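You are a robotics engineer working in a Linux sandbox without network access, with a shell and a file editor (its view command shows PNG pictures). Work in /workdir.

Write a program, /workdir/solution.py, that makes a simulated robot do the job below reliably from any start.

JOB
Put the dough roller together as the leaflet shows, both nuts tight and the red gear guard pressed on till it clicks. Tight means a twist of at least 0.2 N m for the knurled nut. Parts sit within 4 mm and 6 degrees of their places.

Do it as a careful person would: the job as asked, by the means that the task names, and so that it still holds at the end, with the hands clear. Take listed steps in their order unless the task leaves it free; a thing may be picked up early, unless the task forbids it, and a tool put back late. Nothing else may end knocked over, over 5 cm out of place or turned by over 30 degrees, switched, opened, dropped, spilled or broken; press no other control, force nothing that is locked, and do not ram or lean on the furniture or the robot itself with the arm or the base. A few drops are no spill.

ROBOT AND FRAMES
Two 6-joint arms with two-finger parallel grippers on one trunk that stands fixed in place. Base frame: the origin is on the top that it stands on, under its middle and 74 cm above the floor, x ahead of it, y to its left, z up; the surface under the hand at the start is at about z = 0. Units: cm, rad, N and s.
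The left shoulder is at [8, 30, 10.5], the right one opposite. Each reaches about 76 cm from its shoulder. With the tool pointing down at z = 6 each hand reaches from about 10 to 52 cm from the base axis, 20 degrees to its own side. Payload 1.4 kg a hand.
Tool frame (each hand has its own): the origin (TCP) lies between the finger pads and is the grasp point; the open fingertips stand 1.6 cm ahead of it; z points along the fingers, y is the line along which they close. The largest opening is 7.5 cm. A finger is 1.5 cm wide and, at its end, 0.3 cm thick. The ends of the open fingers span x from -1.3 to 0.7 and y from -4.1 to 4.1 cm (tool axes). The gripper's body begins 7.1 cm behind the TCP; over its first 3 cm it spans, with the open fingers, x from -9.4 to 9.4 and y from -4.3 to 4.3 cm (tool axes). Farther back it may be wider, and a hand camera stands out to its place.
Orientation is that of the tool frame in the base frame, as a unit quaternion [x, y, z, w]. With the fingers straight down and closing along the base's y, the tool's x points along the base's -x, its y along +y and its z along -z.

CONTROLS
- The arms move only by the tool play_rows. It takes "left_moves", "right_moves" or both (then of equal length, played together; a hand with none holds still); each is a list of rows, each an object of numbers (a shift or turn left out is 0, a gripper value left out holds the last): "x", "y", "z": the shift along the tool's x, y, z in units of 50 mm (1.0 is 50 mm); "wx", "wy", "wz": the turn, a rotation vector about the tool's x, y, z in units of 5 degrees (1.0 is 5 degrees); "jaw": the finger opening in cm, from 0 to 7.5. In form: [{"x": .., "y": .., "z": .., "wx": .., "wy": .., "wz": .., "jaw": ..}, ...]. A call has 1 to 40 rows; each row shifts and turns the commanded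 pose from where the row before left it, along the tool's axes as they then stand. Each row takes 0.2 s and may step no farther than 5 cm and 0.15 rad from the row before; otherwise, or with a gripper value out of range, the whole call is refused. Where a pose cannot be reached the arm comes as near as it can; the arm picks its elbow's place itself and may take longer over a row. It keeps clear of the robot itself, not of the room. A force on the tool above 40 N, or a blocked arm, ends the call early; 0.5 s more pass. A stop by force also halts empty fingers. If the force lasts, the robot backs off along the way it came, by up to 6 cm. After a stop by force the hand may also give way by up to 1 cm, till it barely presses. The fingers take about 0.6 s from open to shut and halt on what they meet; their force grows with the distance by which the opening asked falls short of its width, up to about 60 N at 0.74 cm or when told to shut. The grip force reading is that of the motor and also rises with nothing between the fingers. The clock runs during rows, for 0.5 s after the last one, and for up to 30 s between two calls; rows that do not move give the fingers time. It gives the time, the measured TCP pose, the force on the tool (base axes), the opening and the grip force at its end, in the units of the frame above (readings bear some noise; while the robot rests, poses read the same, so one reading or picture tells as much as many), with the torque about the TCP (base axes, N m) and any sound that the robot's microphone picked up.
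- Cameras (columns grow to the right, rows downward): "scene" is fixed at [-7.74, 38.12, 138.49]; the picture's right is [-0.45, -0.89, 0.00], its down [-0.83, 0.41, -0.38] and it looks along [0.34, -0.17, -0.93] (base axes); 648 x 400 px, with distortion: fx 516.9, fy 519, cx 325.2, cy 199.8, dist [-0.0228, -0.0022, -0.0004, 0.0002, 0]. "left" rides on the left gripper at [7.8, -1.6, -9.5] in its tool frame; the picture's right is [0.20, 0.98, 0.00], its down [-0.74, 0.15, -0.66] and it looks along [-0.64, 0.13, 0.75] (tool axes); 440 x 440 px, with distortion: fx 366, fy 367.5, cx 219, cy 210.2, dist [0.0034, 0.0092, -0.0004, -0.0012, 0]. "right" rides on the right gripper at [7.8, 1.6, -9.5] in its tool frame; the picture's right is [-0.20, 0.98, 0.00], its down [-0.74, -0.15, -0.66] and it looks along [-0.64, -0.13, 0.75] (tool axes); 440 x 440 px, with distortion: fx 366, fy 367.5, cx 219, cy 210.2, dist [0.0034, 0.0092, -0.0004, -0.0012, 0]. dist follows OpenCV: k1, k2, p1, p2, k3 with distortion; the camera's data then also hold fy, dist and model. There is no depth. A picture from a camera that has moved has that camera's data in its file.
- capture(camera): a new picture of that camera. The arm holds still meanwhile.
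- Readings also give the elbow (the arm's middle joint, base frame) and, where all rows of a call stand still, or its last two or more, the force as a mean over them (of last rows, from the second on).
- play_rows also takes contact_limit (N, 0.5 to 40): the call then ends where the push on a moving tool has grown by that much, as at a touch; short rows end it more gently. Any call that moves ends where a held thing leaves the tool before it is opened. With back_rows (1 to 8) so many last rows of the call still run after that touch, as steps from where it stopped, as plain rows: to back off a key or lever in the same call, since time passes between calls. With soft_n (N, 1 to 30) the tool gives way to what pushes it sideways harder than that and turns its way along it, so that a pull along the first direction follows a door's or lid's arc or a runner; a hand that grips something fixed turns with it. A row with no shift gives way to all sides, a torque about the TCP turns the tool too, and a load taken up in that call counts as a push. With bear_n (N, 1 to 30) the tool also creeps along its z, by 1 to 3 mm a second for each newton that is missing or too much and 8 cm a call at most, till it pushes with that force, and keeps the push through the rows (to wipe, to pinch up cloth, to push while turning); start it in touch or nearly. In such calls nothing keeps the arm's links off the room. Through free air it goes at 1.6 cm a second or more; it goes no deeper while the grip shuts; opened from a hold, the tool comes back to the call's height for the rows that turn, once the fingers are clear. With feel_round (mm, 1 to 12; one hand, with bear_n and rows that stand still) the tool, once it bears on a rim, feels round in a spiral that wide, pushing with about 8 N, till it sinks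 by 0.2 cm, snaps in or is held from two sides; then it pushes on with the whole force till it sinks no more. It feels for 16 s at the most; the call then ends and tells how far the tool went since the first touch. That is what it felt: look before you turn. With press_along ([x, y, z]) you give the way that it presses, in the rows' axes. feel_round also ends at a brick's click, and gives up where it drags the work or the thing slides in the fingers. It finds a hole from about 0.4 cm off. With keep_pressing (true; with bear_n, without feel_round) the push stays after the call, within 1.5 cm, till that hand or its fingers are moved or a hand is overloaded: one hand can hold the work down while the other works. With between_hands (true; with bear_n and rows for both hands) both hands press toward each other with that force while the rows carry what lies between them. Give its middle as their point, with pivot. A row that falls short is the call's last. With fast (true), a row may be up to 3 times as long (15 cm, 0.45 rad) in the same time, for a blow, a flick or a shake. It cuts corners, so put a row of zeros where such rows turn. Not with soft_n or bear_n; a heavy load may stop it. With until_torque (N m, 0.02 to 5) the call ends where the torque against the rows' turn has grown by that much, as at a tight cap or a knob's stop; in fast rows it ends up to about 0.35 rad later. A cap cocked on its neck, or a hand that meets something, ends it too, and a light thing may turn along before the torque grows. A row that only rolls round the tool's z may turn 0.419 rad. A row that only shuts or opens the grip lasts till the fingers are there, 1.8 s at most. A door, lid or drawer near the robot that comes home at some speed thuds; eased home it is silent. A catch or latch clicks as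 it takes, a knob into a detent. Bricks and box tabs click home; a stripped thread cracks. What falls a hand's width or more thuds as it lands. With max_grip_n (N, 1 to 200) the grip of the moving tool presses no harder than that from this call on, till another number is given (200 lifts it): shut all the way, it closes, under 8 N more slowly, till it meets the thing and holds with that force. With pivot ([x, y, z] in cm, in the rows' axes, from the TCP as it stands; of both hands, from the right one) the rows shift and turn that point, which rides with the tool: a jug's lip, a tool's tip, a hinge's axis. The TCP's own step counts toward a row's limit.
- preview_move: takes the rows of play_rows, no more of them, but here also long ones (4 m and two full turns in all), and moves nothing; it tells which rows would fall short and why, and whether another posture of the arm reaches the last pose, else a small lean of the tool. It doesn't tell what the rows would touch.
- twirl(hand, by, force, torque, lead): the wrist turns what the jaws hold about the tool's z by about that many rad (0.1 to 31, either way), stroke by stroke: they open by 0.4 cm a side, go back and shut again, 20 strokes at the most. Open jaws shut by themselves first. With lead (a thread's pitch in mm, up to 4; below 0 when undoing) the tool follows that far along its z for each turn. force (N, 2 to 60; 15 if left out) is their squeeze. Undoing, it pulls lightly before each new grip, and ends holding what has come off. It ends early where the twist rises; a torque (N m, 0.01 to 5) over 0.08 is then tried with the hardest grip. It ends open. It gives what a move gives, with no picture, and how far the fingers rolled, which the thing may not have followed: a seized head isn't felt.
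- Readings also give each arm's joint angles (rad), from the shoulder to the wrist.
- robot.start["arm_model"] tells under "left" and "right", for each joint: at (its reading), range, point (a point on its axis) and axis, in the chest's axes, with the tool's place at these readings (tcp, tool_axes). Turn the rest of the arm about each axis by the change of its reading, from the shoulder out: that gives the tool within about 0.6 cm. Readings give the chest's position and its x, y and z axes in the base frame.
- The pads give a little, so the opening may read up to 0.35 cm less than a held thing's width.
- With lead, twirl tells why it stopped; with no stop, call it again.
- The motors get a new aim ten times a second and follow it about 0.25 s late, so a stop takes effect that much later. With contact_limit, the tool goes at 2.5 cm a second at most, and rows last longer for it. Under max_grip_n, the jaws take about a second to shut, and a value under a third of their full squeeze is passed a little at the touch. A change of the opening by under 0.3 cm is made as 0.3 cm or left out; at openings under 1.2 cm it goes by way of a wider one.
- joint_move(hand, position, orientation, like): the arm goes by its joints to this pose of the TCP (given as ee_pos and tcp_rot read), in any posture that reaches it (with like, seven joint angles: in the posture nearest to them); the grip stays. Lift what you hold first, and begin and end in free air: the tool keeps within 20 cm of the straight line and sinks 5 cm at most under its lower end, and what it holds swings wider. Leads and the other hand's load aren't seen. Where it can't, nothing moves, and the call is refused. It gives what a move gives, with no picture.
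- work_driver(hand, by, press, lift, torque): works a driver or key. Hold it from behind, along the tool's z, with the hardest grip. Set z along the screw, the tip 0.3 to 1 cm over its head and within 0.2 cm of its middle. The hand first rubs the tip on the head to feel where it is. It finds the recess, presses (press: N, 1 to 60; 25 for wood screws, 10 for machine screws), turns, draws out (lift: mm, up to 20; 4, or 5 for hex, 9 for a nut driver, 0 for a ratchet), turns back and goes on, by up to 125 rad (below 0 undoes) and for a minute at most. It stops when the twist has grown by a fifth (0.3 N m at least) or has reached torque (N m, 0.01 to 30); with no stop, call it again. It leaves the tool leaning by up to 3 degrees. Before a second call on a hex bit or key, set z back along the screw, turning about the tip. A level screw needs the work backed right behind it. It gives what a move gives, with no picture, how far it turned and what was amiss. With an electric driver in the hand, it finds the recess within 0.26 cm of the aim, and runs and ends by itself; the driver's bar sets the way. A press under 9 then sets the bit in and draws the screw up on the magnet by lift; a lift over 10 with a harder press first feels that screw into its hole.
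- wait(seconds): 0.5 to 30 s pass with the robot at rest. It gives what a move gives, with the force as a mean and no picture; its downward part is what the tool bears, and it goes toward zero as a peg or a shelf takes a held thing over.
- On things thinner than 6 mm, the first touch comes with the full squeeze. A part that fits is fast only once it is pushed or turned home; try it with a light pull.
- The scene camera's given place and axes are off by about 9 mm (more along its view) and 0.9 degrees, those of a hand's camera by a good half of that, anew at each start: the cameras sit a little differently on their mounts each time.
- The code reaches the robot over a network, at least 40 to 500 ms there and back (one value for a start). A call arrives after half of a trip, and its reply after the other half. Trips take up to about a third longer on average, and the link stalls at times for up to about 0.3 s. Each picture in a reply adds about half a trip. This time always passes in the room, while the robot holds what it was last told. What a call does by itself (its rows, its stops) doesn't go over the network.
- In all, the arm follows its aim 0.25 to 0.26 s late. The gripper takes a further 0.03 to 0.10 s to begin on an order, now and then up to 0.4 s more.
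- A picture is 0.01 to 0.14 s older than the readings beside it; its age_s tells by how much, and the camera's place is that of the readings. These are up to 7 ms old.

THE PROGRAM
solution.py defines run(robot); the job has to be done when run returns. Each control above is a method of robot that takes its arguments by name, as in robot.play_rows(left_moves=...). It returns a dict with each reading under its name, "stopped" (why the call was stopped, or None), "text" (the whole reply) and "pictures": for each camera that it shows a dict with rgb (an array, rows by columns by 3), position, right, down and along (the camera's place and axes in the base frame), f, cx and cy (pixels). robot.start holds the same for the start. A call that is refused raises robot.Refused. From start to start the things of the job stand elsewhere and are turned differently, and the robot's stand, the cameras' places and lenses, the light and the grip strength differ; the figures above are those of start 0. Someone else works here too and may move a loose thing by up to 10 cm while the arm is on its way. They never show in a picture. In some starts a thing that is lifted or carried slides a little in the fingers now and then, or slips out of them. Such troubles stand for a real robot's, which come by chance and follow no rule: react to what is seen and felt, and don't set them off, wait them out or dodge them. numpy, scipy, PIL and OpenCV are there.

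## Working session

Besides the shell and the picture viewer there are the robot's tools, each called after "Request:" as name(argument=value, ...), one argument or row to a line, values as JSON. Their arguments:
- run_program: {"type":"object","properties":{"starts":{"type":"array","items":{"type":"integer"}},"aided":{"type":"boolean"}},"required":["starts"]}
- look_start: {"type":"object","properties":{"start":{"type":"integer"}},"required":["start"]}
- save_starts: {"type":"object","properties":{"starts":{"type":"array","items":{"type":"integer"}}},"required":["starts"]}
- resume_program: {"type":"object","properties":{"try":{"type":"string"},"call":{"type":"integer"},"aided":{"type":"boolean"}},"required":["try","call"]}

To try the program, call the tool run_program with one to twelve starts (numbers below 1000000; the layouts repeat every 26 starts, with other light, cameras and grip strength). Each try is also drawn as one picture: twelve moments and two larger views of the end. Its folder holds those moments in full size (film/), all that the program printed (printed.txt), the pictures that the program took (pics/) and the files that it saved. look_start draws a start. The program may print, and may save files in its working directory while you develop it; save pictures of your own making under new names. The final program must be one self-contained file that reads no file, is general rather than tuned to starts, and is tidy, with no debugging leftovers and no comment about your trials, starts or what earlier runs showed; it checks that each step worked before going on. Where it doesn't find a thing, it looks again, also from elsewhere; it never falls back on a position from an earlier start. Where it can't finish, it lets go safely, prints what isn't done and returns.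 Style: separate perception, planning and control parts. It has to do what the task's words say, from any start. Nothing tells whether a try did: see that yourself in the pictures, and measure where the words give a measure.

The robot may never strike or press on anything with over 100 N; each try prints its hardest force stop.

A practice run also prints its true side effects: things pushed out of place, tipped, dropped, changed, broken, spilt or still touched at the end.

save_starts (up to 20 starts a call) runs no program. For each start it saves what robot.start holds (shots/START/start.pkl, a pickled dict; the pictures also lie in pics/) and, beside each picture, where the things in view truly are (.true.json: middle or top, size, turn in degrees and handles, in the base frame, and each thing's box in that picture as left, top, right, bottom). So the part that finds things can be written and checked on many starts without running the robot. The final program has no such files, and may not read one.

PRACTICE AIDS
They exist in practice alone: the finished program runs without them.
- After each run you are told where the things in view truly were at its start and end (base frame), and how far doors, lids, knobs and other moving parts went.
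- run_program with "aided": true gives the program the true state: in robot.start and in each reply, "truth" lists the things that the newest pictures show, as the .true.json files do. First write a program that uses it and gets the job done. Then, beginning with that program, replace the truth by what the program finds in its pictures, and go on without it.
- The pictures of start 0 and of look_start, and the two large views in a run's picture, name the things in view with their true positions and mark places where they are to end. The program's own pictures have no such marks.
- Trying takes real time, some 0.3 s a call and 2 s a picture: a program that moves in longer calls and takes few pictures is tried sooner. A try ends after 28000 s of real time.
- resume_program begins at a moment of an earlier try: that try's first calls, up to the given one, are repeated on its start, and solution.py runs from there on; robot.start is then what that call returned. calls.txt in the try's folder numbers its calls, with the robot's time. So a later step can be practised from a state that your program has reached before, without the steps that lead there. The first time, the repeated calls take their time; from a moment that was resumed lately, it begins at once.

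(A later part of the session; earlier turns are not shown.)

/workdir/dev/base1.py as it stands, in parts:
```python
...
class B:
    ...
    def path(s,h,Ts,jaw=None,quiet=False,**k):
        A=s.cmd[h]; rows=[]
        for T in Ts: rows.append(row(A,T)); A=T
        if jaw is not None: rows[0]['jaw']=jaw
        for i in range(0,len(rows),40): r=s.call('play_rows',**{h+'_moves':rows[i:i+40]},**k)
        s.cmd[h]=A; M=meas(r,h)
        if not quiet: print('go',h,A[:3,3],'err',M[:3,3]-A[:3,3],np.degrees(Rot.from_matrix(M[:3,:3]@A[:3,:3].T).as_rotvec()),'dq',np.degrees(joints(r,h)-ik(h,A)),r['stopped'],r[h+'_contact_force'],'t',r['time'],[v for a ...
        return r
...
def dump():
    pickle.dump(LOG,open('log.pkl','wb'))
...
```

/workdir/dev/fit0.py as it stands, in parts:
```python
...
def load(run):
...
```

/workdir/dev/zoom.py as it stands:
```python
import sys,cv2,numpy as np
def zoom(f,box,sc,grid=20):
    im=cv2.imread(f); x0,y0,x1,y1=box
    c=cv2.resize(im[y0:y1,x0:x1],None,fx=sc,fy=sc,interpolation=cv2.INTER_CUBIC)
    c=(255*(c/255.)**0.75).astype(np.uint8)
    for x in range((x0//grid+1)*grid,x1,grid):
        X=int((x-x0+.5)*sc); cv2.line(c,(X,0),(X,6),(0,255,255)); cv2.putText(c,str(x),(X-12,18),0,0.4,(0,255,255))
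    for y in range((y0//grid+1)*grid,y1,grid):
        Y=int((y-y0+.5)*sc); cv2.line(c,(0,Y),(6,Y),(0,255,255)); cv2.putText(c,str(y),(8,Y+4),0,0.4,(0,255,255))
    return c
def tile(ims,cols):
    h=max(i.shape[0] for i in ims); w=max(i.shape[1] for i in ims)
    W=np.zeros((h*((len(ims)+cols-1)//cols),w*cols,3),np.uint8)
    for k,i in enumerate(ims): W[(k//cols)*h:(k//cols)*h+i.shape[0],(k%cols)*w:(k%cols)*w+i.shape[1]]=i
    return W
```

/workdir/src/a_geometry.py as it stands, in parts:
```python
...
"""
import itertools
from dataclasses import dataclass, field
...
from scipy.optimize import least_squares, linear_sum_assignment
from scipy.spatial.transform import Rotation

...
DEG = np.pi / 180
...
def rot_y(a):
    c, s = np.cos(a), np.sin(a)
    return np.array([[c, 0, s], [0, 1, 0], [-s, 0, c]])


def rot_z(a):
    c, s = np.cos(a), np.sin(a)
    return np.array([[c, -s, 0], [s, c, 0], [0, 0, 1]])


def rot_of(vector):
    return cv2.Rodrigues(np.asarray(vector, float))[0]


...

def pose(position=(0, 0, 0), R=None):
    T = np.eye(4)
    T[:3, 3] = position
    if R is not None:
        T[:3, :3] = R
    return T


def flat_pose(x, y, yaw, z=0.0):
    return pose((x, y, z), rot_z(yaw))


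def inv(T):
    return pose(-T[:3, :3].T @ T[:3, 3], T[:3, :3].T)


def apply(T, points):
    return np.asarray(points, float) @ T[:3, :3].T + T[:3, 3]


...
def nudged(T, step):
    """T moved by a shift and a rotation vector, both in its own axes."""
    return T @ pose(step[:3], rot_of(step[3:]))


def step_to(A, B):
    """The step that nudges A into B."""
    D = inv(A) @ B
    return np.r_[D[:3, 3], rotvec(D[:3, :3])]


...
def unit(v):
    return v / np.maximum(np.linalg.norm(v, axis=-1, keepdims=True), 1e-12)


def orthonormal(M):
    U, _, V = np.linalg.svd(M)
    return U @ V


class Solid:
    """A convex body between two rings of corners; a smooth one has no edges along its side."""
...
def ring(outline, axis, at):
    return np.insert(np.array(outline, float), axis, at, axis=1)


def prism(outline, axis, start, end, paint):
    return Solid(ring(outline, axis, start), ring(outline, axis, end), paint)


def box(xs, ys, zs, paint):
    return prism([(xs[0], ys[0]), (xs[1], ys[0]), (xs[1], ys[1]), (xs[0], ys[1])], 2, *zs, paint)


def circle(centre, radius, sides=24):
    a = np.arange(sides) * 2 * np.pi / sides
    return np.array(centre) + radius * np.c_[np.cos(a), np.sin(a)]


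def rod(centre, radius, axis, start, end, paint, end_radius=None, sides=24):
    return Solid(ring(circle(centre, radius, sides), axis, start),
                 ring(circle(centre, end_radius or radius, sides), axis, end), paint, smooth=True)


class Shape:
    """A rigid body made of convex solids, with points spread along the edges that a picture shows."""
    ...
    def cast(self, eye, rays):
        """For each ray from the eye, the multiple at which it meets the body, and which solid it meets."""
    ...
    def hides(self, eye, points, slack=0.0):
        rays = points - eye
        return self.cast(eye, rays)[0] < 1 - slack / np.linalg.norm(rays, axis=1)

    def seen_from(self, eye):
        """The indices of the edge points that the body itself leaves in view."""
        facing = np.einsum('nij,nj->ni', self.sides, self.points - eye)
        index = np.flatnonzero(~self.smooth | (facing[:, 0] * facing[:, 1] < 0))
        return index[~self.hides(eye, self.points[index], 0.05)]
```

View /tmp/a.png

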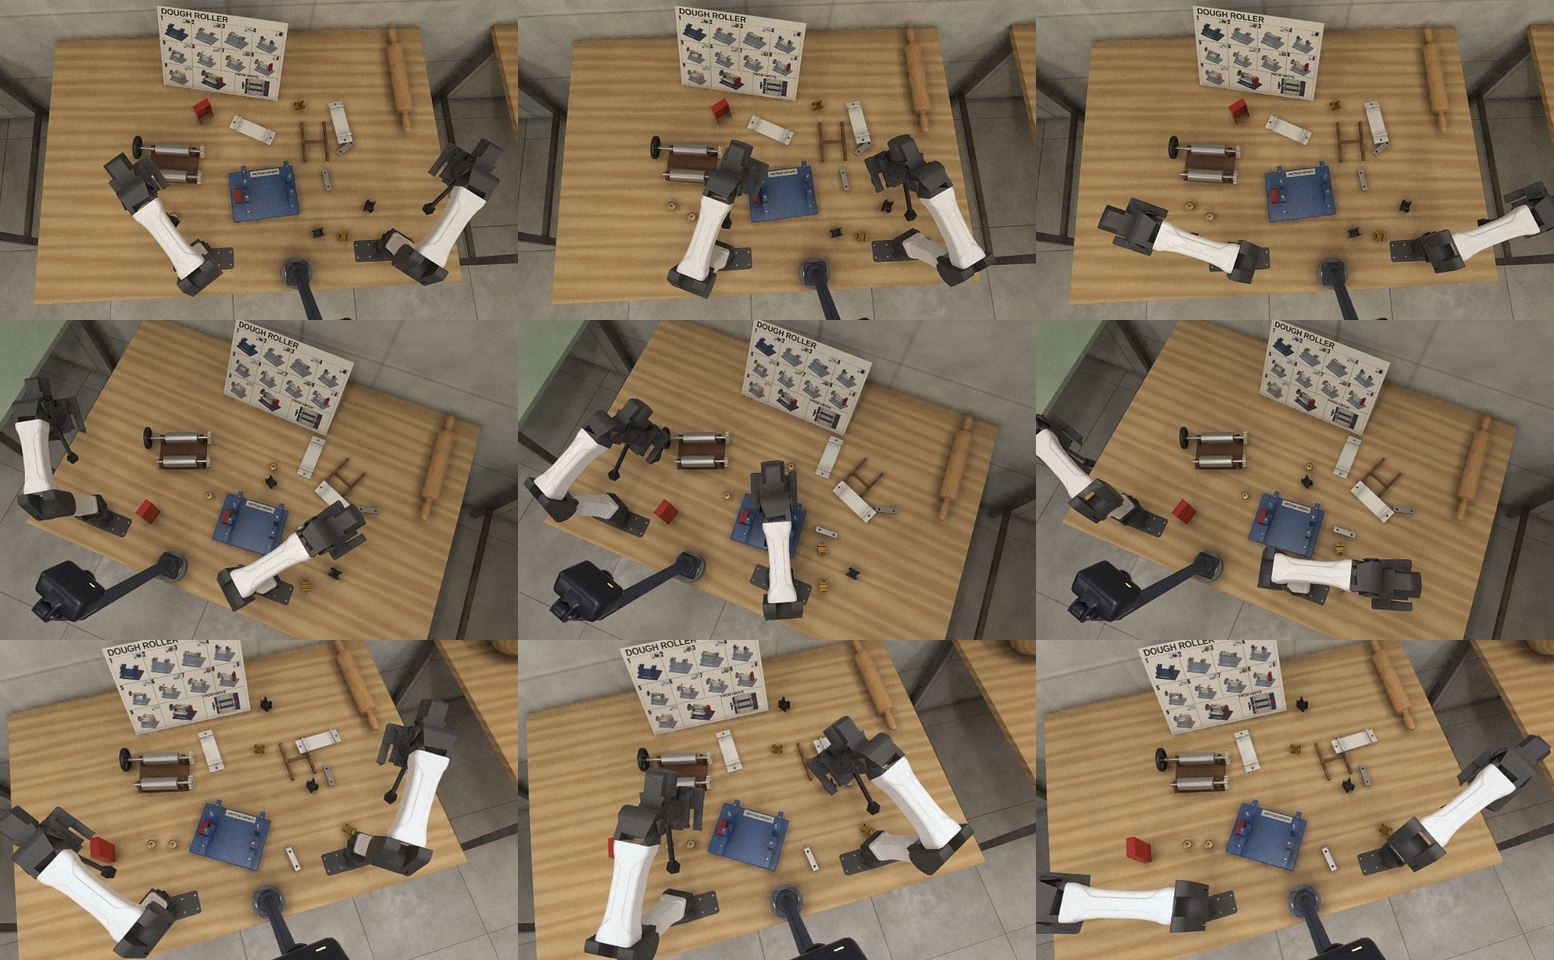

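```bash
cd /workdir && cat > src/b_kinematics.py <<'E'


# ======================================================================================
# The robot's build
# ======================================================================================

SIDES = {'left': 1, 'right': -1}
JOINT_RANGE = np.array([[-2.58, 3.01], [-1.53, 2.05], [0.035, 3.05], [-1.535, 1.535], [0.035, 3.1], [-2.059, 2.059]])
UPPER_ARM, FOREARM, WRIST = 26.4, np.array([24.5, 0.0, 6.0]), 7.4
HAND = np.array([-4.4, 0.0, -16.63])
DOWN = np.diag([-1.0, 1.0, -1.0])
FULL_OPENING = 7.5
FINGERTIP = 1.64


def shoulder(side):
    return np.array([6.0, 30.0 * SIDES[side], 10.495])


def turns(axis, angles):
    """A stack of rotations about one of the three axes."""
    c, s = np.cos(angles), np.sin(angles)
    R = np.zeros(np.shape(angles) + (3, 3))
    i, j = (axis + 1) % 3, (axis + 2) % 3
    R[..., axis, axis], R[..., i, i], R[..., j, j], R[..., j, i], R[..., i, j] = 1, c, c, s, -s
    return R


def chain(side, q):
    """The tool's pose and the places of shoulder, elbow and the two wrist joints, for one or many postures."""
    q, s = np.moveaxis(np.asarray(q, float), -1, 0), SIDES[side]
    R = turns(2, -s * q[0])
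    joints = [shoulder(side) + R @ [2.0, 0, 0]]
    for angle, link in ((q[1], [0, 0, UPPER_ARM]), (q[2] - np.pi / 2, FOREARM), (q[3] - np.pi / 2, [0, 0, -WRIST])):
        R = R @ turns(1, angle)
        joints.append(joints[-1] + R @ link)
    R = R @ turns(0, s * (q[4] - np.pi / 2)) @ turns(2, s * q[5])
    T = np.zeros(R.shape[:-2] + (4, 4))
    T[..., :3, :3], T[..., :3, 3], T[..., 3, 3] = R @ DOWN, joints[-1] + R @ HAND, 1
    return T, np.stack(joints, -2)


def tool_at(side, q):
    return chain(side, q)[0]


def posture_for(side, T):
    """The joint angles for one or many tool poses; not a number where the arm is too short."""
    s, R = SIDES[side], T[..., :3, :3] @ DOWN
    wrist = T[..., :3, 3] - R @ HAND - shoulder(side)
    bearing = np.arctan2(wrist[..., 1], wrist[..., 0])
    R = turns(2, -bearing) @ R
    roll = -np.arcsin(np.clip(R[..., 1, 2], -1, 1))
    pitch, spin = np.arctan2(R[..., 0, 2], R[..., 2, 2]), np.arctan2(R[..., 1, 0], R[..., 1, 1])
    out = np.hypot(wrist[..., 0], wrist[..., 1]) - 2 + WRIST * np.sin(pitch)
    up = wrist[..., 2] + WRIST * np.cos(pitch)
    fore = np.linalg.norm(FOREARM)
    cosine = (out ** 2 + up ** 2 - UPPER_ARM ** 2 - fore ** 2) / (2 * UPPER_ARM * fore)
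    bend = np.arccos(np.where(np.abs(cosine) <= 1, cosine, np.nan))
    lean = np.arctan2(out, up) - np.arctan2(fore * np.sin(bend), UPPER_ARM + fore * np.cos(bend))
    elbow = bend + np.arctan2(FOREARM[2], FOREARM[0])
    return np.stack([-s * bearing, lean, elbow, pitch + np.pi - lean - elbow, np.pi / 2 + s * roll, s * spin], -1)


def leeway(q):
    """How far a posture is from the nearest end of a joint's range."""
    return np.nan_to_num(np.minimum(q - JOINT_RANGE[:, 0], JOINT_RANGE[:, 1] - q).min(-1), nan=-1.0)


def pointing(yaw, pitch=0.0):
    """The tool's axes with the fingers down, leaning by the pitch toward the yaw's direction."""
    return rot_z(yaw) @ DOWN @ rot_y(-pitch)


# Sections through a finger: z, its two bounds in x, and its inner and outer face beyond half the opening.
FINGER_SECTIONS = np.array([
    [1.64, -0.405, 0.662, 0.0, 0.28], [0.5, -1.473, 0.667, 0.0, 0.49], [-0.8, -2.627, 0.671, 0.063, 0.697],
    [-2.0, -3.725, 0.676, 0.142, 1.137], [-3.2, -4.803, 0.681, 0.214, 1.651], [-4.4, -6.553, 0.685, 0.299, 2.141],
    [-5.5, -8.583, 0.69, 0.225, 2.653]])


@functools.lru_cache(200)
def fingers(opening):
    solids = []
    for s in (-1, 1):
        rings = [ring([(x, s * (opening / 2 + y)) for x, y in ((x0, y0), (x1, y0), (x1, y1), (x0, y1))], 2, z)
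                 for z, x0, x1, y0, y1 in FINGER_SECTIONS]
        solids += [Solid(low, high, 'hand') for low, high in zip(rings, rings[1:])]
    return Shape(solids, spacing=0.12)
E
sed -i 's/^import itertools$/import functools\nimport itertools/; s/^from scipy.spatial.transform import Rotation/from scipy.spatial import cKDTree\nfrom scipy.spatial.transform import Rotation/' src/a_geometry.py
cat > src/d_edges.py <<'E'


# ======================================================================================
# Perception: pictures, and fitting a shape's edges to them
# ======================================================================================

class Picture:
    """A camera's picture. `veil` marks the pixels in which the robot itself is in the way."""

    def __init__(self, shot):
        self.focal = np.array([shot['f'], shot.get('fy', shot['f'])])
        self.centre = np.array([shot['cx'], shot['cy']])
        self.lens = np.array(shot.get('dist', np.zeros(5)), float)
        self.pose = pose(shot['position'], orthonormal(np.c_[shot['right'], shot['down'], shot['along']]))
        self.rgb = np.asarray(shot['rgb'])
        self.size = np.array(self.rgb.shape[1::-1])
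        self.smooth = cv2.GaussianBlur(self.rgb.astype(np.float32), (0, 0), 0.8)
        self.slope_x = cv2.Scharr(self.smooth, -1, 1, 0) / 32
        self.slope_y = cv2.Scharr(self.smooth, -1, 0, 1) / 32
        self.grain = 1.5 + 0.03 * self.smooth.mean(-1)
        self.veil = np.zeros(self.rgb.shape[:2], np.uint8)

    def local(self, T):
        return inv(self.pose) @ T

    def pixels(self, points):
        """Where points, given in the camera's axes, show."""
        depth = np.maximum(points[..., 2], 0.5)
        x, y = np.clip(points[..., 0] / depth, -2, 2), np.clip(points[..., 1] / depth, -2, 2)
        k1, k2, p1, p2, k3 = self.lens
        r = x * x + y * y
        gain = 1 + r * (k1 + r * (k2 + r * k3))
        return np.stack([x * gain + 2 * p1 * x * y + p2 * (r + 2 * x * x),
                         y * gain + p1 * (r + 2 * y * y) + 2 * p2 * x * y], -1) * self.focal + self.centre

    def rays(self, pixels):
        matrix = np.array([[self.focal[0], 0, self.centre[0]], [0, self.focal[1], self.centre[1]], [0, 0, 1]])
        flat = cv2.undistortPoints(np.array(pixels, float).reshape(-1, 1, 2), matrix, self.lens).reshape(-1, 2)
        return np.c_[flat, np.ones(len(flat))]

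    def project(self, points):
        return self.pixels(apply(inv(self.pose), points))

    def on_plane(self, pixels, height=0.0):
        rays = self.rays(pixels) @ self.pose[:3, :3].T
        return self.pose[:3, 3] + rays * (height - self.pose[2, 3]) / np.minimum(rays[:, 2:], -0.02)

    def shows(self, pixels, border=3):
        inside = ((pixels >= border) & (pixels <= self.size - 1 - border)).all(-1)
        column, row = np.moveaxis(np.clip(np.round(pixels), 0, self.size - 1).astype(int), -1, 0)
        return inside & (self.veil[row, column] == 0)

    def silhouette(self, solids, T, grow=0):
        """The pixels that solids at the pose T (in the camera's axes) cover."""
        mask = np.zeros_like(self.veil)
        for solid in solids:
            corners = apply(T, solid.corners)
            if corners[:, 2].max() > 1:
                hull = cv2.convexHull(np.round(self.pixels(corners) * 16).astype(np.int32))
                cv2.fillConvexPoly(mask, hull, 1, shift=4)
        return cv2.dilate(mask, disc(grow)) if grow else mask

    @functools.cached_property
    def edge_maps(self):
        """For eight directions, how near each pixel is to an edge across that direction."""
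        maps = []
        for a in np.arange(8) * np.pi / 8:
            across = np.linalg.norm(self.slope_x * np.cos(a) + self.slope_y * np.sin(a), axis=-1)
            along = np.linalg.norm(self.slope_y * np.cos(a) - self.slope_x * np.sin(a), axis=-1)
            edge = saturated(np.maximum(0, across - 1.5 * along) / self.grain) * (self.veil == 0)
            maps.append(cv2.GaussianBlur(edge.astype(np.float32), (0, 0), 2.0))
        return maps


def disc(radius):
    return cv2.getStructuringElement(cv2.MORPH_ELLIPSE, (2 * radius + 1, 2 * radius + 1))


def saturated(strength):
    return strength ** 2 / (1 + strength ** 2)


def sampled(image, pixels):
    return cv2.remap(image, pixels[..., 0].astype(np.float32), pixels[..., 1].astype(np.float32),
                     cv2.INTER_LINEAR, borderMode=cv2.BORDER_REPLICATE)


def firmness(*spreads):
    """The information matrix of a pose that is known to these spreads along and about its own axes."""
    return np.diag(1 / np.array(spreads, float) ** 2)


def carried(information, D):
    """The information about a pose T, as information about the pose T @ D."""
    R, (x, y, z) = D[:3, :3], D[:3, 3]
    A = np.block([[R, np.array([[0, -z, y], [z, 0, -x], [-y, x, 0]]) @ R], [np.zeros((3, 3)), R]])
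    return A.T @ information @ A


@dataclass
class Fit:
    pose: np.ndarray
    support: float = 0.0
    count: int = 0
    information: np.ndarray = field(default_factory=lambda: np.zeros((6, 6)))


class EdgeFitter:
    """Finds the pose of a shape, in the camera's axes, at which its edges lie on those of a picture."""

    def __init__(self, picture, shape, screens=(), keep=None):
        self.picture, self.shape, self.screens, self.keep = picture, shape, screens, keep

    def in_view(self, T):
        index = self.shape.seen_from(inv(T)[:3, 3])
        points = apply(T, self.shape.points[index])
        index = index[(points[:, 2] > 2) & self.picture.shows(self.picture.pixels(points))]
        for screen, place in self.screens:
            local = inv(place)
            index = index[~screen.hides(local[:3, 3], apply(local @ T, self.shape.points[index]), 0.1)]
        return self.keep(self, T, index) if self.keep else index

    def layout(self, T, index):
        """The pixels of the edge points, and the directions across their edges."""
        points = apply(T, self.shape.points[index])
        pixels = self.picture.pixels(points)
        along = unit(self.picture.pixels(points + 0.01 * self.shape.tangents[index] @ T[:3, :3].T) - pixels)
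        return pixels, along[:, ::-1] * [-1, 1]

    def offsets(self, pixels, across, blur):
        """For each edge point, how far off the picture's edge lies, and how sure that is."""
        picture, reach = self.picture, max(2.5, 2.5 * blur)
        steps = np.arange(-reach, reach + 0.01, 0.5 if blur < 3 else 1.0)
        probes = pixels[:, None] + steps[None, :, None] * across[:, None]
        gx, gy = sampled(picture.slope_x, probes), sampled(picture.slope_y, probes)
        nx, ny = across[:, None, :1], across[:, None, 1:]
        slope, skew = np.linalg.norm(gx * nx + gy * ny, axis=-1), np.linalg.norm(gy * nx - gx * ny, axis=-1)
        point, k = np.nonzero((slope[:, 1:-1] > slope[:, :-2]) & (slope[:, 1:-1] >= slope[:, 2:]))
        before, peak, after = slope[point, k], slope[point, k + 1], slope[point, k + 2]
        at = steps[k + 1] + (steps[1] - steps[0]) * (before - after) / np.minimum(2 * (before - 2 * peak + after), -1e-6)
        found = pixels[point] + at[:, None] * across[point]
        weight = saturated(np.maximum(0, peak - 2 * skew[point, k + 1]) / sampled(picture.grain, probes)[point, k + 1])
        weight *= np.exp(-0.5 * (at / blur) ** 2) * picture.shows(found)
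        if blur <= 2 and len(point):
            rival = cKDTree(pixels).query(found)[1]
            nearest = np.abs(((found - pixels[rival]) * across[rival]).sum(1))
            weight *= np.exp(-2 * np.maximum(0, np.abs(at) - nearest) ** 2)
        total = np.bincount(point, weight, len(pixels))
        return np.bincount(point, weight * at, len(pixels)) / (total + 1e-9), total / (total + 0.15)

    def jacobian(self, T, index, across):
        points = apply(T, self.shape.points[index])
        scaled = across * self.picture.focal / points[:, 2:]
        shift = np.c_[scaled, -(scaled * points[:, :2]).sum(1) / points[:, 2]] @ T[:3, :3]
        return np.c_[shift, np.cross(self.shape.points[index], shift)]

    def slide(self, T, reach):
        """T, turned about the camera so that the edges as a whole shift to their best place within reach."""
        index = self.in_view(T)
        if len(index) < 10:
            return T
        pixels, across = self.layout(T, index)
        bins = np.round(np.arctan2(across[:, 1], across[:, 0]) / np.pi * 8).astype(int) % 8
        score = np.zeros((2 * reach + 1, 2 * reach + 1), np.float32)
        padded = [np.pad(edges, reach) for edges in self.picture.edge_maps]
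        for (column, row), k in zip(np.round(pixels).astype(int), bins):
            score += padded[k][row:row + 2 * reach + 1, column:column + 2 * reach + 1]
        shift = np.array(np.unravel_index(score.argmax(), score.shape)[::-1]) - reach
        before, after = unit(self.picture.rays([pixels.mean(0), pixels.mean(0) + shift]))
        return pose(R=rot_of(np.cross(before, after))) @ T

    def refine(self, T, expected, trust, blurs=(5, 3, 2, 1.4, 1, 0.8)):
        """Goes from T to the best fit, held toward the expected pose by the information matrix `trust`."""
        fit = Fit(T)
        for blur in blurs:
            index = self.in_view(T)
            if len(index) < 10:
                return Fit(T)
            for _ in range(3):
                pixels, across = self.layout(T, index)
                offset, sure = self.offsets(pixels, across, blur)
                J = self.jacobian(T, index, across)
                weighted = J * (sure / blur ** 2 / 4)[:, None]
                information = weighted.T @ J
                T = nudged(T, np.linalg.solve(information + trust, weighted.T @ offset + trust @ step_to(T, expected)))
            fit = Fit(T, sure.mean(), len(index), information)
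        return fit


def finger_outline(fitter, T, index):
    """Of the fingers' edge points, those on the outline of their front part."""
    pixels, across = fitter.layout(T, index)
    eye, free = inv(T)[:3, 3], np.zeros(len(index), bool)
    for s in (-1, 1):
        free |= fitter.shape.cast(eye, fitter.picture.rays(pixels + s * across) @ T[:3, :3])[1] < 0
    return index[free & (pixels[:, 1] < 345) & (fitter.shape.points[index, 2] > -4.6)]


def find_mount(shots):
    """The camera's true pose on the tool, from the fingers in its pictures: (picture, tool pose, opening)."""
    given = inv(shots[0][1]) @ shots[0][0].pose
    trust = firmness(0.3, 0.3, 0.6, 0.006, 0.006, 0.006)
    total, pull = trust.copy(), np.zeros(6)
    for picture, _, opening in shots:
        fitter = EdgeFitter(picture, fingers(round(opening, 2)), keep=finger_outline)
        weak = carried(trust, inv(given)) / 4
        fit = fitter.refine(fitter.slide(inv(given), 22), inv(given), weak, (8, 5, 3, 2, 1.4, 1, 0.8))
        if fit.support > 0.6:
            information = carried(fit.information, inv(fit.pose))
            total += information
            pull += (information + trust / 4) @ step_to(given, inv(fit.pose))
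    return nudged(given, np.linalg.solve(total, pull))
E
cat > dev/lib.py <<'E'
"""dev: loads the src modules as one namespace, plus log helpers"""
import glob,pickle,sys,json,time,os
os.environ.setdefault('OMP_NUM_THREADS','1'); os.environ.setdefault('OPENBLAS_NUM_THREADS','1')
import types,linecache
_src=''.join(open(f).read() for f in sorted(glob.glob('/workdir/src/*.py')))
open('/tmp/_all.py','w').write(_src)
exec(compile(_src,'/tmp/_all.py','exec'),globals())
sys.path.insert(0,'/workdir/dev')
from zoom import tile
np.set_printoptions(precision=3,suppress=True,linewidth=200)
def meas(r,h): return pose(r[h+'_ee_pos'],Rotation.from_quat(r[h+'_tcp_rot']).as_matrix())
def qread(r,h): return np.array(r[h+'_joint angles'])[[0,1,3,4,5,6]]
def loadlog(d):
    L=pickle.load(open(glob.glob(f'/workdir/runs/{d}*/log.pkl')[0],'rb')); out=[]; last=L[0][2]; prev=last
    for k,(n,a,r) in enumerate(L):
        if 'left_ee_pos' in r: prev=last; last=r
        for h,s in (r.get('pictures') or {}).items():
            p=Picture(s); p.hand=h; p.read=last; p.prev=prev; p.truth=r.get('truth'); p.k=k; p.run=d; out.append(p)
    return out
def draw(pic,items,sc=2,boxx=None,every=1,base=None):
    im=cv2.resize((255*((pic.rgb if base is None else base)[...,::-1]/255.)**0.8).astype(np.uint8),None,fx=sc,fy=sc,interpolation=cv2.INTER_CUBIC)
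    for it in items:
        sh,T=it[:2]; f=EdgeFitter(pic,sh,it[2] if len(it)>2 else ()); i=f.in_view(T)[::every]
        if not len(i): continue
        uv,n=f.layout(T,i); d,w=f.offsets(uv,n,1.0)
        for (u,v),ww in zip((uv+.5)*sc-.5,w): cv2.circle(im,(int(u*16),int(v*16)),12,(0,255,0) if ww>.4 else (0,0,255),-1,cv2.LINE_AA,4)
    if boxx is not None: x0,y0,x1,y1=[int(max(0,b)*sc) for b in boxx]; im=im[y0:y1,x0:x1]
    return im
def closeup(p,sh,T,size=300,items=None,pad=8):
    uv=p.pixels(apply(T,sh.corners)); c=(uv.min(0)+uv.max(0))/2; r=min(p.size.min()/2,np.ptp(uv,axis=0).max()/2+pad); c=np.clip(c,r,p.size-r)
    return draw(p,items if items is not None else [(sh,T)],size/(2*r),(c[0]-r,c[1]-r,c[0]+r,c[1]+r))[:size,:size]
def bundle(make,par,free,views,blurs,psig=0.3):
    """views: [pic,T,T0,trust]"""
    p0=dict(par)
    for sig in blurs:
        sh=make(par); dP=np.stack([(make({**par,k:par[k]+1e-4},sh).points-sh.points)/1e-4 for k in free],-1)
        vis=[EdgeFitter(v[0],sh).in_view(v[1]) for v in views]
        for _ in range(2):
            m=len(free); A=np.eye(m)/psig**2; b=np.array([p0[k]-par[k] for k in free])/psig**2; back=[]
            for (p,T,T0,L),i in zip(views,vis):
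                f=EdgeFitter(p,sh); uv,n=f.layout(T,i); d,w=f.offsets(uv,n,sig); J=f.jacobian(T,i,n); Jp=np.einsum('nk,nkm->nm',J[:,:3],dP[i]); W=w/sig**2/4
                H=J.T@(J*W[:,None])+L; C=J.T@(Jp*W[:,None]); g=J.T@(W*d)+L@step_to(T,T0); Hi=np.linalg.inv(H)
                A+=Jp.T@(Jp*W[:,None])-C.T@Hi@C; b+=Jp.T@(W*d)-C.T@Hi@g; back.append((Hi,C,g,w.mean()))
            x=np.linalg.solve(A,b)
            for k,v in zip(free,x): par[k]+=v
            for v,(Hi,C,g,_) in zip(views,back): v[1]=nudged(v[1],Hi@(g-C@x))
            sh=make(par,sh)
    sd=np.sqrt(np.diag(np.linalg.inv(A)))
    print(' '.join(f'{k}={par[k]:.3f}({s:.3f})' for k,s in zip(free,sd))); print('support',np.percentile([b[3] for b in back],[0,25,50,100]).round(2),len(back))
    return par
E
cat > dev/c1.py <<'E'
from lib import *
def frame(p,like=None):
    g=type('P',(),p)
    S=[box((g.x0,g.x1),(-g.y1,g.y1),(g.z0,g.zb),'blue'),box((g.rx0,g.rx1),(-g.ry,g.ry),(g.zb,g.rz),'red')]
    for s in (-1,1):
        xs=(s*g.xu-g.t,s*g.xu+g.t); S+=[box(xs,(-g.w,g.w),(g.zb,g.zs),'blue')]
        for u in (-1,1):
            S+=[box(xs,(u*g.s,u*g.w),(g.zs,g.zt),'blue'),prism([(u*g.w,g.f0),(u*g.w,g.fz),(u*g.fy,g.fz),(u*g.fy,g.f1)],0,*xs,'blue'),rod((s*g.xu,u*g.fpy),g.qr,2,g.fz,g.fpz,'steel',sides=12)]
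        S+=[rod((s*g.xu,-g.sy),g.sr,2,g.zt,g.sz,'steel',sides=12),rod((s*g.xu,g.sy),g.pr,2,g.zt,g.pz,'steel',sides=12)]
    return Shape(S,[ring([(g.lx0,g.ly0),(g.lx1,g.ly0),(g.lx1,g.ly1),(g.lx0,g.ly1)],2,g.zb)],0.25,like)
PF=dict(x0=-10,x1=12.5,y1=8.44,z0=.2,zb=1.36,rx0=9.02,rx1=11.04,ry=2.2,rz=2.8,xu=7.11,t=0.78,w=3.6,s=1.33,zs=4.45,zt=11.16,f0=4.02,fz=7.35,fy=8.8,f1=6.6,sy=2.5,sr=.26,sz=13.8,pr=.25,pz=12.2,fpy=6.62,qr=.25,fpz=8.57,lx0=-5,lx1=5,ly0=-8,ly1=-6)
RUNS=['011_start%d'%s for s in (28,33,35,38,42,49,50,57)]
def prep(run):
    P=loadlog(run); M={}
    for h in SIDES:
        ps=[p for p in P if p.hand==h]; M[h]=find_mount([(p,meas(p.read,h),p.read[h+'_opening']) for p in ps[:4]])
        for p in ps:
            p.veil=p.silhouette(fingers(7.5).solids,inv(M[h]),4); p.veil[385:]=1; p.mount=M[h]; p.pose=meas(p.read,h)@M[h]
    return P,M
if __name__=='__main__':
    sh=frame(PF); out=[]
    for run in RUNS:
        t0=time.time(); P,M=prep(run); t=[t for t in P[0].truth if t['name']=='roller frame'][0]; F=flat_pose(*t['centre'][:2],t['yaw']*DEG)@pose((-1.25,0,0)); S=[]
        for p in P:
            if p.hand=='scene': continue
            f=EdgeFitter(p,sh); T0=p.local(F)
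            if len(f.in_view(T0))<500: continue
            fit=f.refine(f.slide(T0,50),T0,firmness(2,2,2,.1,.1,.1),(8,6,4,3,2,1.4,1,.8)); S.append(round(fit.support,2))
            if fit.support>.45: out.append(dict(run=run,k=p.k,h=p.hand,fit=fit,F=F,tool=meas(p.read,p.hand),q=qread(p.read,p.hand),qprev=qread(p.prev,p.hand),mount=p.mount))
        print(run,np.array(S),round(time.time()-t0))
    pickle.dump([{**o,'fit':vars(o['fit'])} for o in out],open('/tmp/cal.pkl','wb'))
E
cd dev && time python c1.py
```

```text
011_start28 [0.61 0.65 0.61 0.64 0.67 0.67 0.67 0.64 0.63 0.61 0.59 0.69 0.69 0.68 0.67 0.69 0.68 0.6 ] 8
011_start33 [0.61 0.61 0.6  0.57 0.57 0.63 0.63 0.58 0.6  0.63 0.64 0.63 0.63 0.66 0.67 0.67 0.65 0.61 0.63] 8
011_start35 [0.53 0.65 0.65 0.69 0.66 0.64 0.67 0.63 0.62 0.67 0.65 0.67 0.65 0.63 0.63 0.62 0.62 0.67] 7
011_start38 [0.63 0.6  0.58 0.62 0.62 0.65 0.63 0.64 0.65 0.64 0.67 0.65 0.64 0.65 0.65 0.68 0.66 0.61] 7
011_start42 [0.65 0.66 0.65 0.7  0.69 0.69 0.61 0.67 0.7  0.66 0.69 0.68 0.67 0.63 0.68 0.67 0.61 0.64] 7
011_start49 [0.61 0.58 0.57 0.57 0.58 0.59 0.61 0.63 0.6  0.6  0.58 0.56 0.56 0.55 0.54 0.52 0.54 0.56 0.54 0.55] 7
011_start50 [0.68 0.68 0.69 0.67 0.65 0.67 0.69 0.69 0.63 0.62 0.63 0.61 0.64 0.62 0.64 0.63 0.64 0.66] 7
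011_start57 [0.6  0.56 0.6  0.55 0.56 0.59 0.58 0.61 0.61 0.6  0.62 0.59 0.58 0.59 0.62 0.57 0.59 0.6  0.59] 8
real	1m1.301s
user	0m59.132s
sys	0m1.602s
```

```bash
cd /workdir/dev && cat > c2.py <<'E'
from c1 import *
D=pickle.load(open('/tmp/cal.pkl','rb')); V=[]
for run in RUNS:
    P,M=prep(run); P={p.k:p for p in P}
    for o in D:
        if o['run']==run and np.linalg.norm(o['fit']['pose'][:3,3])<36 and o['k']%2==0 and len(V)<200: V.append([P[o['k']],o['fit']['pose'],o['fit']['pose'],firmness(2,2,2,.1,.1,.1)])
V=V[::max(1,len(V)//36)]
bundle(frame,PF,[k for k in PF if k not in('x0','x1','zb')],V,(1.4,1,.8,.8))
E
cat > c3.py <<'E'
from lib import *
D=pickle.load(open('/tmp/cal.pkl','rb'))
def feats(h,q):
    T,J=chain(h,q); com=[(J[0]+J[1])/2,(J[1]+J[2])/2,(J[2]+J[3])/2,apply(T,[-4,0,-11])]; m=[1.4,1.0,.5,1.0]
    out=np.zeros(6); s=SIDES[h]; R=rot_z(-s*q[0]); ay=R[:,1]
    R4=R@rot_y(q[1]+q[2]+q[3]-np.pi); axes=[None,ay,ay,ay,s*R4[:,0],-s*T[:3,2]]; pts=[None,J[0],J[1],J[2],J[3],J[3]]
    for j in range(1,6): out[j]=sum(np.cross(c-pts[j],[0,0,-9.8*mm])@axes[j] for c,mm in list(zip(com,m))[min(j-1,3):])/100
    return out
def solve(model,show=False):
    runs=sorted({o['run'] for o in D}); res=[]; X=[]
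    for run in runs:
        O=[o for o in D if o['run']==run]
        for o in O: o['qq']=posture_for(o['h'],o['tool']); o['g']=feats(o['h'],o['qq']); o['dir']=np.tanh((o['q']-o['qprev'])/.02); o['Tf']=o['mount']@o['fit']['pose']
        n=model['n']
        def r(x,prior=True):
            F=nudged(O[0]['F'],np.r_[x[0],x[1],0,0,0,x[2]]); e=[]
            for o in O:
                p=x[3:3+n] if o['h']=='left' else x[3+n:]
                d=step_to(model['f'](o,p),F@inv(o['Tf'])); c=step_to(model['f'](o,p)@o['Tf']@pose((0,0,8)),F@pose((0,0,8))); e.append(np.r_[c[:3]/.1,c[3:]/.004])
            return np.r_[np.ravel(e),x[:3]/[.04,.04,.005],x[3:]/np.tile(model['s'],2)] if prior else np.array(e)*[.1,.1,.1,.23,.23,.23]
        x=least_squares(r,np.zeros(3+2*n),x_scale=np.r_[.1,.1,.01,np.tile(model['s'],2)],max_nfev=6).x; e=r(x,False); res.append(e); X+=[x[3:3+n],x[3+n:]]
        if show: print(run,'L',x[3:3+n]/model['u'],'R',x[3+n:]/model['u'])
    e=np.vstack(res); X=np.array(X)/model['u']; print('rms',np.sqrt((e**2).mean(0)),'max',np.abs(e).max(0)); print('  mean',X.mean(0).round(2),'\n  sd',X.std(0).round(2))
np.set_printoptions(precision=2)
a=np.ones(6)
print('joints'); solve(dict(n=6,s=a*.06,u=a*DEG,f=lambda o,p:tool_at(o['h'],o['qq']+p)),True)
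u=np.r_[1,1,1,DEG,DEG,DEG]; s=np.r_[.6,.6,.6,.06,.06,.06]
print('tool'); solve(dict(n=6,s=s,u=u,f=lambda o,p:nudged(o['tool'],p)))
print('joints+tool'); solve(dict(n=12,s=np.r_[a*.06,s/[1,1,1,4,4,4]],u=np.r_[a*DEG,u],f=lambda o,p:nudged(tool_at(o['h'],o['qq']+p[:6]),p[6:])))
print('joints+grav'); solve(dict(n=12,s=np.r_[a*.06,a*.03],u=np.r_[a*DEG,a*DEG],f=lambda o,p:tool_at(o['h'],o['qq']+p[:6]+p[6:]*o['g'])))
print('joints+dir'); solve(dict(n=12,s=np.r_[a*.06,a*.01],u=np.r_[a*DEG,a*DEG],f=lambda o,p:tool_at(o['h'],o['qq']+p[:6]+p[6:]*o['dir'])))
E
(python c2.py > /tmp/c2.txt 2>&1 &) ; time python c3.py; sleep 5; cat /tmp/c2.txt
```

```text
joints
011_start28 L [-1.06  0.43 -0.48  1.96 -1.1  -1.87] R [ 0.47 -0.22  0.06  0.07  0.44  1.3 ]
011_start33 L [ 0.84  1.    0.58 -3.33 -0.19  1.77] R [ 1.89 -0.38  0.05  0.05  2.46 -3.7 ]
011_start35 L [-1.45  0.66  0.12  4.1   1.94  4.31] R [ 1.9  -2.7   0.46 -1.44 -0.32  2.5 ]
011_start38 L [-0.85 -0.59  0.02  0.76 -1.67  0.59] R [ 0.7  -0.57  0.52 -0.95  0.08  0.2 ]
011_start42 L [ 1.16 -0.51 -0.05 -0.24  1.97  0.15] R [ 1.69 -1.44  1.21 -2.44  0.15  5.55]
011_start49 L [ 0.72 -0.33 -0.16 -0.06  1.31  3.03] R [-0.05  0.19 -0.54  0.88 -0.16 -1.14]
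011_start50 L [ 2.19 -1.04 -0.12 -1.31  1.35  3.89] R [-0.39  0.65 -0.73  1.91  0.96 -3.08]
011_start57 L [ 0.32 -1.87  1.41 -1.54  0.82  2.55] R [ 0.31 -2.19  1.91 -3.4  -1.47  0.92]
rms [0.15 0.15 0.14 0.24 0.2  0.2 ] max [0.52 0.45 0.62 0.97 0.71 0.82]
  mean [ 0.52 -0.56  0.27 -0.31  0.41  1.06] 
  sd [1.06 1.03 0.7  1.93 1.19 2.53]
tool
rms [0.4  0.49 0.29 1.11 0.86 0.54] max [1.3  2.78 1.12 5.05 2.84 2.07]
  mean [-0.05 -0.06 -0.2  -0.24 -0.25 -1.15] 
  sd [0.45 0.44 0.52 1.38 1.32 2.87]
joints+tool
rms [0.09 0.09 0.13 0.22 0.18 0.19] max [0.29 0.35 0.55 0.72 0.52 0.76]
  mean [ 0.48 -0.42  1.07 -1.07  0.38  0.96 -0.07  0.04 -0.45 -0.04 -0.17 -0.05] 
  sd [1.12 0.88 0.9  2.1  1.18 2.38 0.16 0.14 0.42 0.21 0.16 0.15]
joints+grav
rms [0.11 0.11 0.09 0.21 0.24 0.2 ] max [0.46 0.37 0.27 0.85 0.81 0.82]
  mean [ 0.58 -1.06  0.18 -0.52  0.39  1.11  0.    0.09  0.04  0.38  1.73 -0.04] 
  sd [1.11 1.48 1.46 1.88 1.18 2.57 0.   0.11 0.26 0.39 1.2  0.48]
joints+dir
rms [0.13 0.12 0.12 0.23 0.2  0.17] max [0.43 0.48 0.44 0.82 0.66 0.7 ]
  mean [ 0.59 -0.57  0.25 -0.28  0.43  1.1  -0.09  0.03  0.01 -0.03 -0.11 -0.07] 
  sd [1.06 1.07 0.75 1.93 1.23 2.55 0.07 0.08 0.12 0.11 0.11 0.06]
y1=8.478(0.007) z0=0.189(0.013) rx0=9.085(0.013) rx1=11.141(0.012) ry=2.196(0.019) rz=2.842(0.019) xu=7.166(0.005) t=0.785(0.002) w=3.593(0.006) s=1.364(0.005) zs=4.557(0.014) zt=11.317(0.010) f0=4.134(0.017) fz=7.495(0.008) fy=8.847(0.012) f1=6.778(0.016) sy=2.524(0.007) sr=0.263(0.004) sz=13.971(0.016) pr=0.275(0.006) pz=12.326(0.015) fpy=6.667(0.010) qr=0.268(0.005) fpz=8.683(0.013) lx0=-5.105(0.017) lx1=5.106(0.018) ly0=-8.172(0.011) ly1=-6.129(0.011)
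support [0.03 0.57 0.6  0.72] 21
real	0m31.438s
user	0m31.181s
sys	0m0.056s
```

```bash
cd /workdir/dev && python - <<'E'
s=open('c1.py').read()
a=s.index("PF=dict("); b=s.index("RUNS=")
s=s[:a]+"PF=dict(x0=-9.92,x1=12.4,y1=8.41,z0=.19,zb=1.35,rx0=9.0,rx1=11.04,ry=2.18,rz=2.8,xu=7.1,t=0.78,w=3.57,s=1.35,zs=4.5,zt=11.19,f0=4.08,fz=7.4,fy=8.77,f1=6.7,sy=2.5,sr=.265,sz=13.81,pr=.27,pz=12.2,fpy=6.6,qr=.265,fpz=8.59,lx0=-5.06,lx1=5.06,ly0=-8.1,ly1=-6.08)\n"+s[b:]
open('c1.py','w').write(s)
E
python c1.py >/dev/null; sed -i "s/not in('x0','x1','zb')/not in('xu','sz')/; s/ and o\['k'\]%2==0//" c2.py
cat > c4.py <<'E'
from lib import *
from scipy.sparse import lil_matrix
exec(open('c3.py').read().split('def solve')[0])
runs=sorted({o['run'] for o in D})
for o in D:
    o['qq']=posture_for(o['h'],o['tool']); o['g']=feats(o['h'],o['qq']); o['dir']=np.tanh((o['q']-o['qprev'])/.02); o['r']=runs.index(o['run']); o['a']=o['r']*2+(o['h']=='right')
A=lambda k:np.array([o[k] for o in D]); Q,G,DIR,RI,AI,M,F0=A('qq'),A('g'),A('dir'),A('r'),A('a'),A('mount'),A('F'); FIT=np.array([o['fit']['pose'] for o in D]); L=AI%2==0
rng_=np.linalg.norm(FIT[:,:3,3],axis=1); W=np.minimum(1,25/rng_)[:,None]
def ex(v):
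    T=np.tile(np.eye(4),(len(v),1,1)); T[:,:3,3]=v[:,:3]; T[:,:3,:3]=Rotation.from_rotvec(v[:,3:]).as_matrix(); return T
def run(shared,own):
    blocks={'F':(len(runs),[.04,.04,1e-4,1e-5,1e-5,.005])}
    blocks.update({k:(1,v) for k,v in shared.items()}); blocks.update({k:(16,v) for k,v in own.items()})
    sig=np.concatenate([np.tile(v,n) for n,v in blocks.values()])
    def un(x):
        out={};i=0
        for k,(n,v) in blocks.items(): out[k]=(x[i:i+n*len(v)]*np.tile(v,n)).reshape(n,-1); i+=n*len(v)
        return out
    def err(x):
        p=un(x); g=lambda k,n=6:(p[k][AI] if len(p[k])==16 else np.repeat(p[k],len(D),0)) if k in p else np.zeros((len(D),n))
        q=Q+g('q')+g('q0')+(g('grav')+g('grav1'))*G+(g('dir')+g('dir1'))*DIR+g('gain')*(Q-Q.mean(0))+g('sin')*np.sin(2*Q)+g('cos')*np.cos(2*Q)
        T=np.where(L[:,None,None],tool_at('left',q),tool_at('right',q)); Ff=FIT.copy(); Ff[:,:3,3]*=1+g('scale',1)+g('scale1',1)
        E=np.linalg.inv(F0@ex(p['F'][RI])@pose((0,0,8)))@ex(g('base'))@T@ex(g('tool'))@M@ex(g('cam'))@Ff@pose((0,0,8))
        return np.c_[E[:,:3,3],Rotation.from_matrix(E[:,:3,:3]).as_rotvec()/DEG]
    x=least_squares(lambda x:np.r_[(err(x)*W/[.05,.05,.05,.1,.1,.1]).ravel(),x],np.zeros(len(sig)),max_nfev=5).x; e=err(x); p=un(x)
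    print(list(shared),list(own),'rms',np.sqrt(((e*W)**2).mean(0)))
    for k in blocks:
        v=p[k]*(1/DEG if k not in('F','tool','cam','base','scale','scale1') else 100 if 'scale' in k else np.r_[1,1,1,[1/DEG]*3])
        if k!='F': print('   ',k,v.mean(0),v.std(0) if len(v)>1 else '')
np.set_printoptions(precision=3)
a=np.ones(6); p6=np.array([.3,.3,.3,.005,.005,.005])
run({},dict(q=a*.04))
run(dict(grav=a*.02,dir=a*.005,scale=[.01],tool=p6),dict(q=a*.04))
run(dict(grav=a*.02,dir=a*.005,scale=[.01],tool=p6),dict(q=a*.04,cam=p6/3))
run(dict(grav=a*.02,dir=a*.005,scale=[.01],tool=p6),dict(q=a*.04,gain=a*.01))
run(dict(grav=a*.02,dir=a*.005,scale=[.01],tool=p6),dict(q=a*.04,base=p6))
run(dict(grav=a*.02,dir=a*.005,scale=[.01],tool=p6),dict(q=a*.04,grav1=a*.003,dir1=a*.002))
E
(python c2.py > /tmp/c2.txt 2>&1 &) ; time python c4.py; cat /tmp/c2.txt
```

```text
[] ['q'] rms [0.105 0.099 0.097 0.155 0.144 0.125]
    q [ 0.558 -0.498  0.242 -0.341  0.428  1.087] [1.022 1.078 0.708 1.872 1.175 2.521]
['grav', 'dir', 'scale', 'tool'] ['q'] rms [0.082 0.071 0.083 0.145 0.146 0.106]
    grav [ 0.     0.066  0.053  0.065  0.909 -0.355] 
    dir [-0.08  -0.028  0.008  0.01  -0.039 -0.067] 
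    scale [-0.344] 
    tool [-0.137  0.016 -0.146  0.033 -0.044 -0.144] 
    q [ 0.606 -0.897  0.623 -0.923  0.44   1.115] [0.994 1.068 0.661 1.847 1.194 2.483]
['grav', 'dir', 'scale', 'tool'] ['q', 'cam'] rms [0.07  0.063 0.081 0.141 0.138 0.102]
    grav [ 0.     0.067  0.073  0.066  0.799 -0.256] 
    dir [-0.081 -0.024  0.008  0.006 -0.052 -0.066] 
    scale [-0.191] 
    tool [-0.139  0.035 -0.165  0.015 -0.053 -0.135] 
    q [ 0.574 -0.95   0.52  -0.846  0.433  1.089] [1.034 1.022 0.669 1.851 1.181 2.492]
    cam [-0.005 -0.002 -0.003 -0.001  0.002  0.001] [0.063 0.038 0.083 0.049 0.045 0.034]
['grav', 'dir', 'scale', 'tool'] ['q', 'gain'] rms [0.068 0.062 0.062 0.132 0.151 0.107]
    grav [ 0.     0.058  0.095  0.042  0.748 -0.069] 
    dir [-0.076 -0.041 -0.013  0.009 -0.049 -0.063] 
    scale [-0.357] 
    tool [-0.138  0.018 -0.143  0.021 -0.047 -0.139] 
    q [ 0.665 -0.868  0.414 -0.918  0.447  1.136] [1.021 1.13  0.782 1.868 1.184 2.546]
    gain [-0.014  0.062 -0.072 -0.034  0.011 -0.001] [0.381 0.375 0.247 0.249 0.346 0.109]
['grav', 'dir', 'scale', 'tool'] ['q', 'base'] rms [0.065 0.046 0.049 0.089 0.102 0.088]
    grav [ 0.     0.049  0.093  0.058  0.643 -0.21 ] 
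    dir [-0.084 -0.021  0.011  0.    -0.054 -0.061] 
    scale [-0.218] 
    tool [-0.112  0.007 -0.148  0.014 -0.049 -0.171] 
    q [ 0.064 -0.259 -0.115 -0.789  0.007  0.666] [0.528 0.538 0.338 1.875 1.132 2.371]
    base [-0.2   -0.022 -0.116 -0.048 -0.278 -0.027] [0.405 0.206 0.071 0.122 0.16  0.211]
['grav', 'dir', 'scale', 'tool'] ['q', 'grav1', 'dir1'] rms [0.073 0.063 0.057 0.132 0.15  0.099]
    grav [-0.     0.079  0.054  0.138  0.897 -0.054] 
    dir [-0.089 -0.035 -0.013  0.002 -0.046 -0.06 ] 
    scale [-0.306] 
    tool [-0.13   0.019 -0.142  0.018 -0.044 -0.14 ] 
    q [ 0.636 -0.965  0.583 -0.921  0.456  1.136] [1.043 1.33  0.796 1.872 1.184 2.546]
    grav1 [-0.     0.     0.     0.     0.001 -0.   ] [0.    0.073 0.053 0.05  0.053 0.001]
    dir1 [-0.001 -0.    -0.     0.    -0.    -0.001] [0.031 0.028 0.052 0.039 0.063 0.043]
real	0m11.080s
user	0m10.644s
sys	0m0.156s
```

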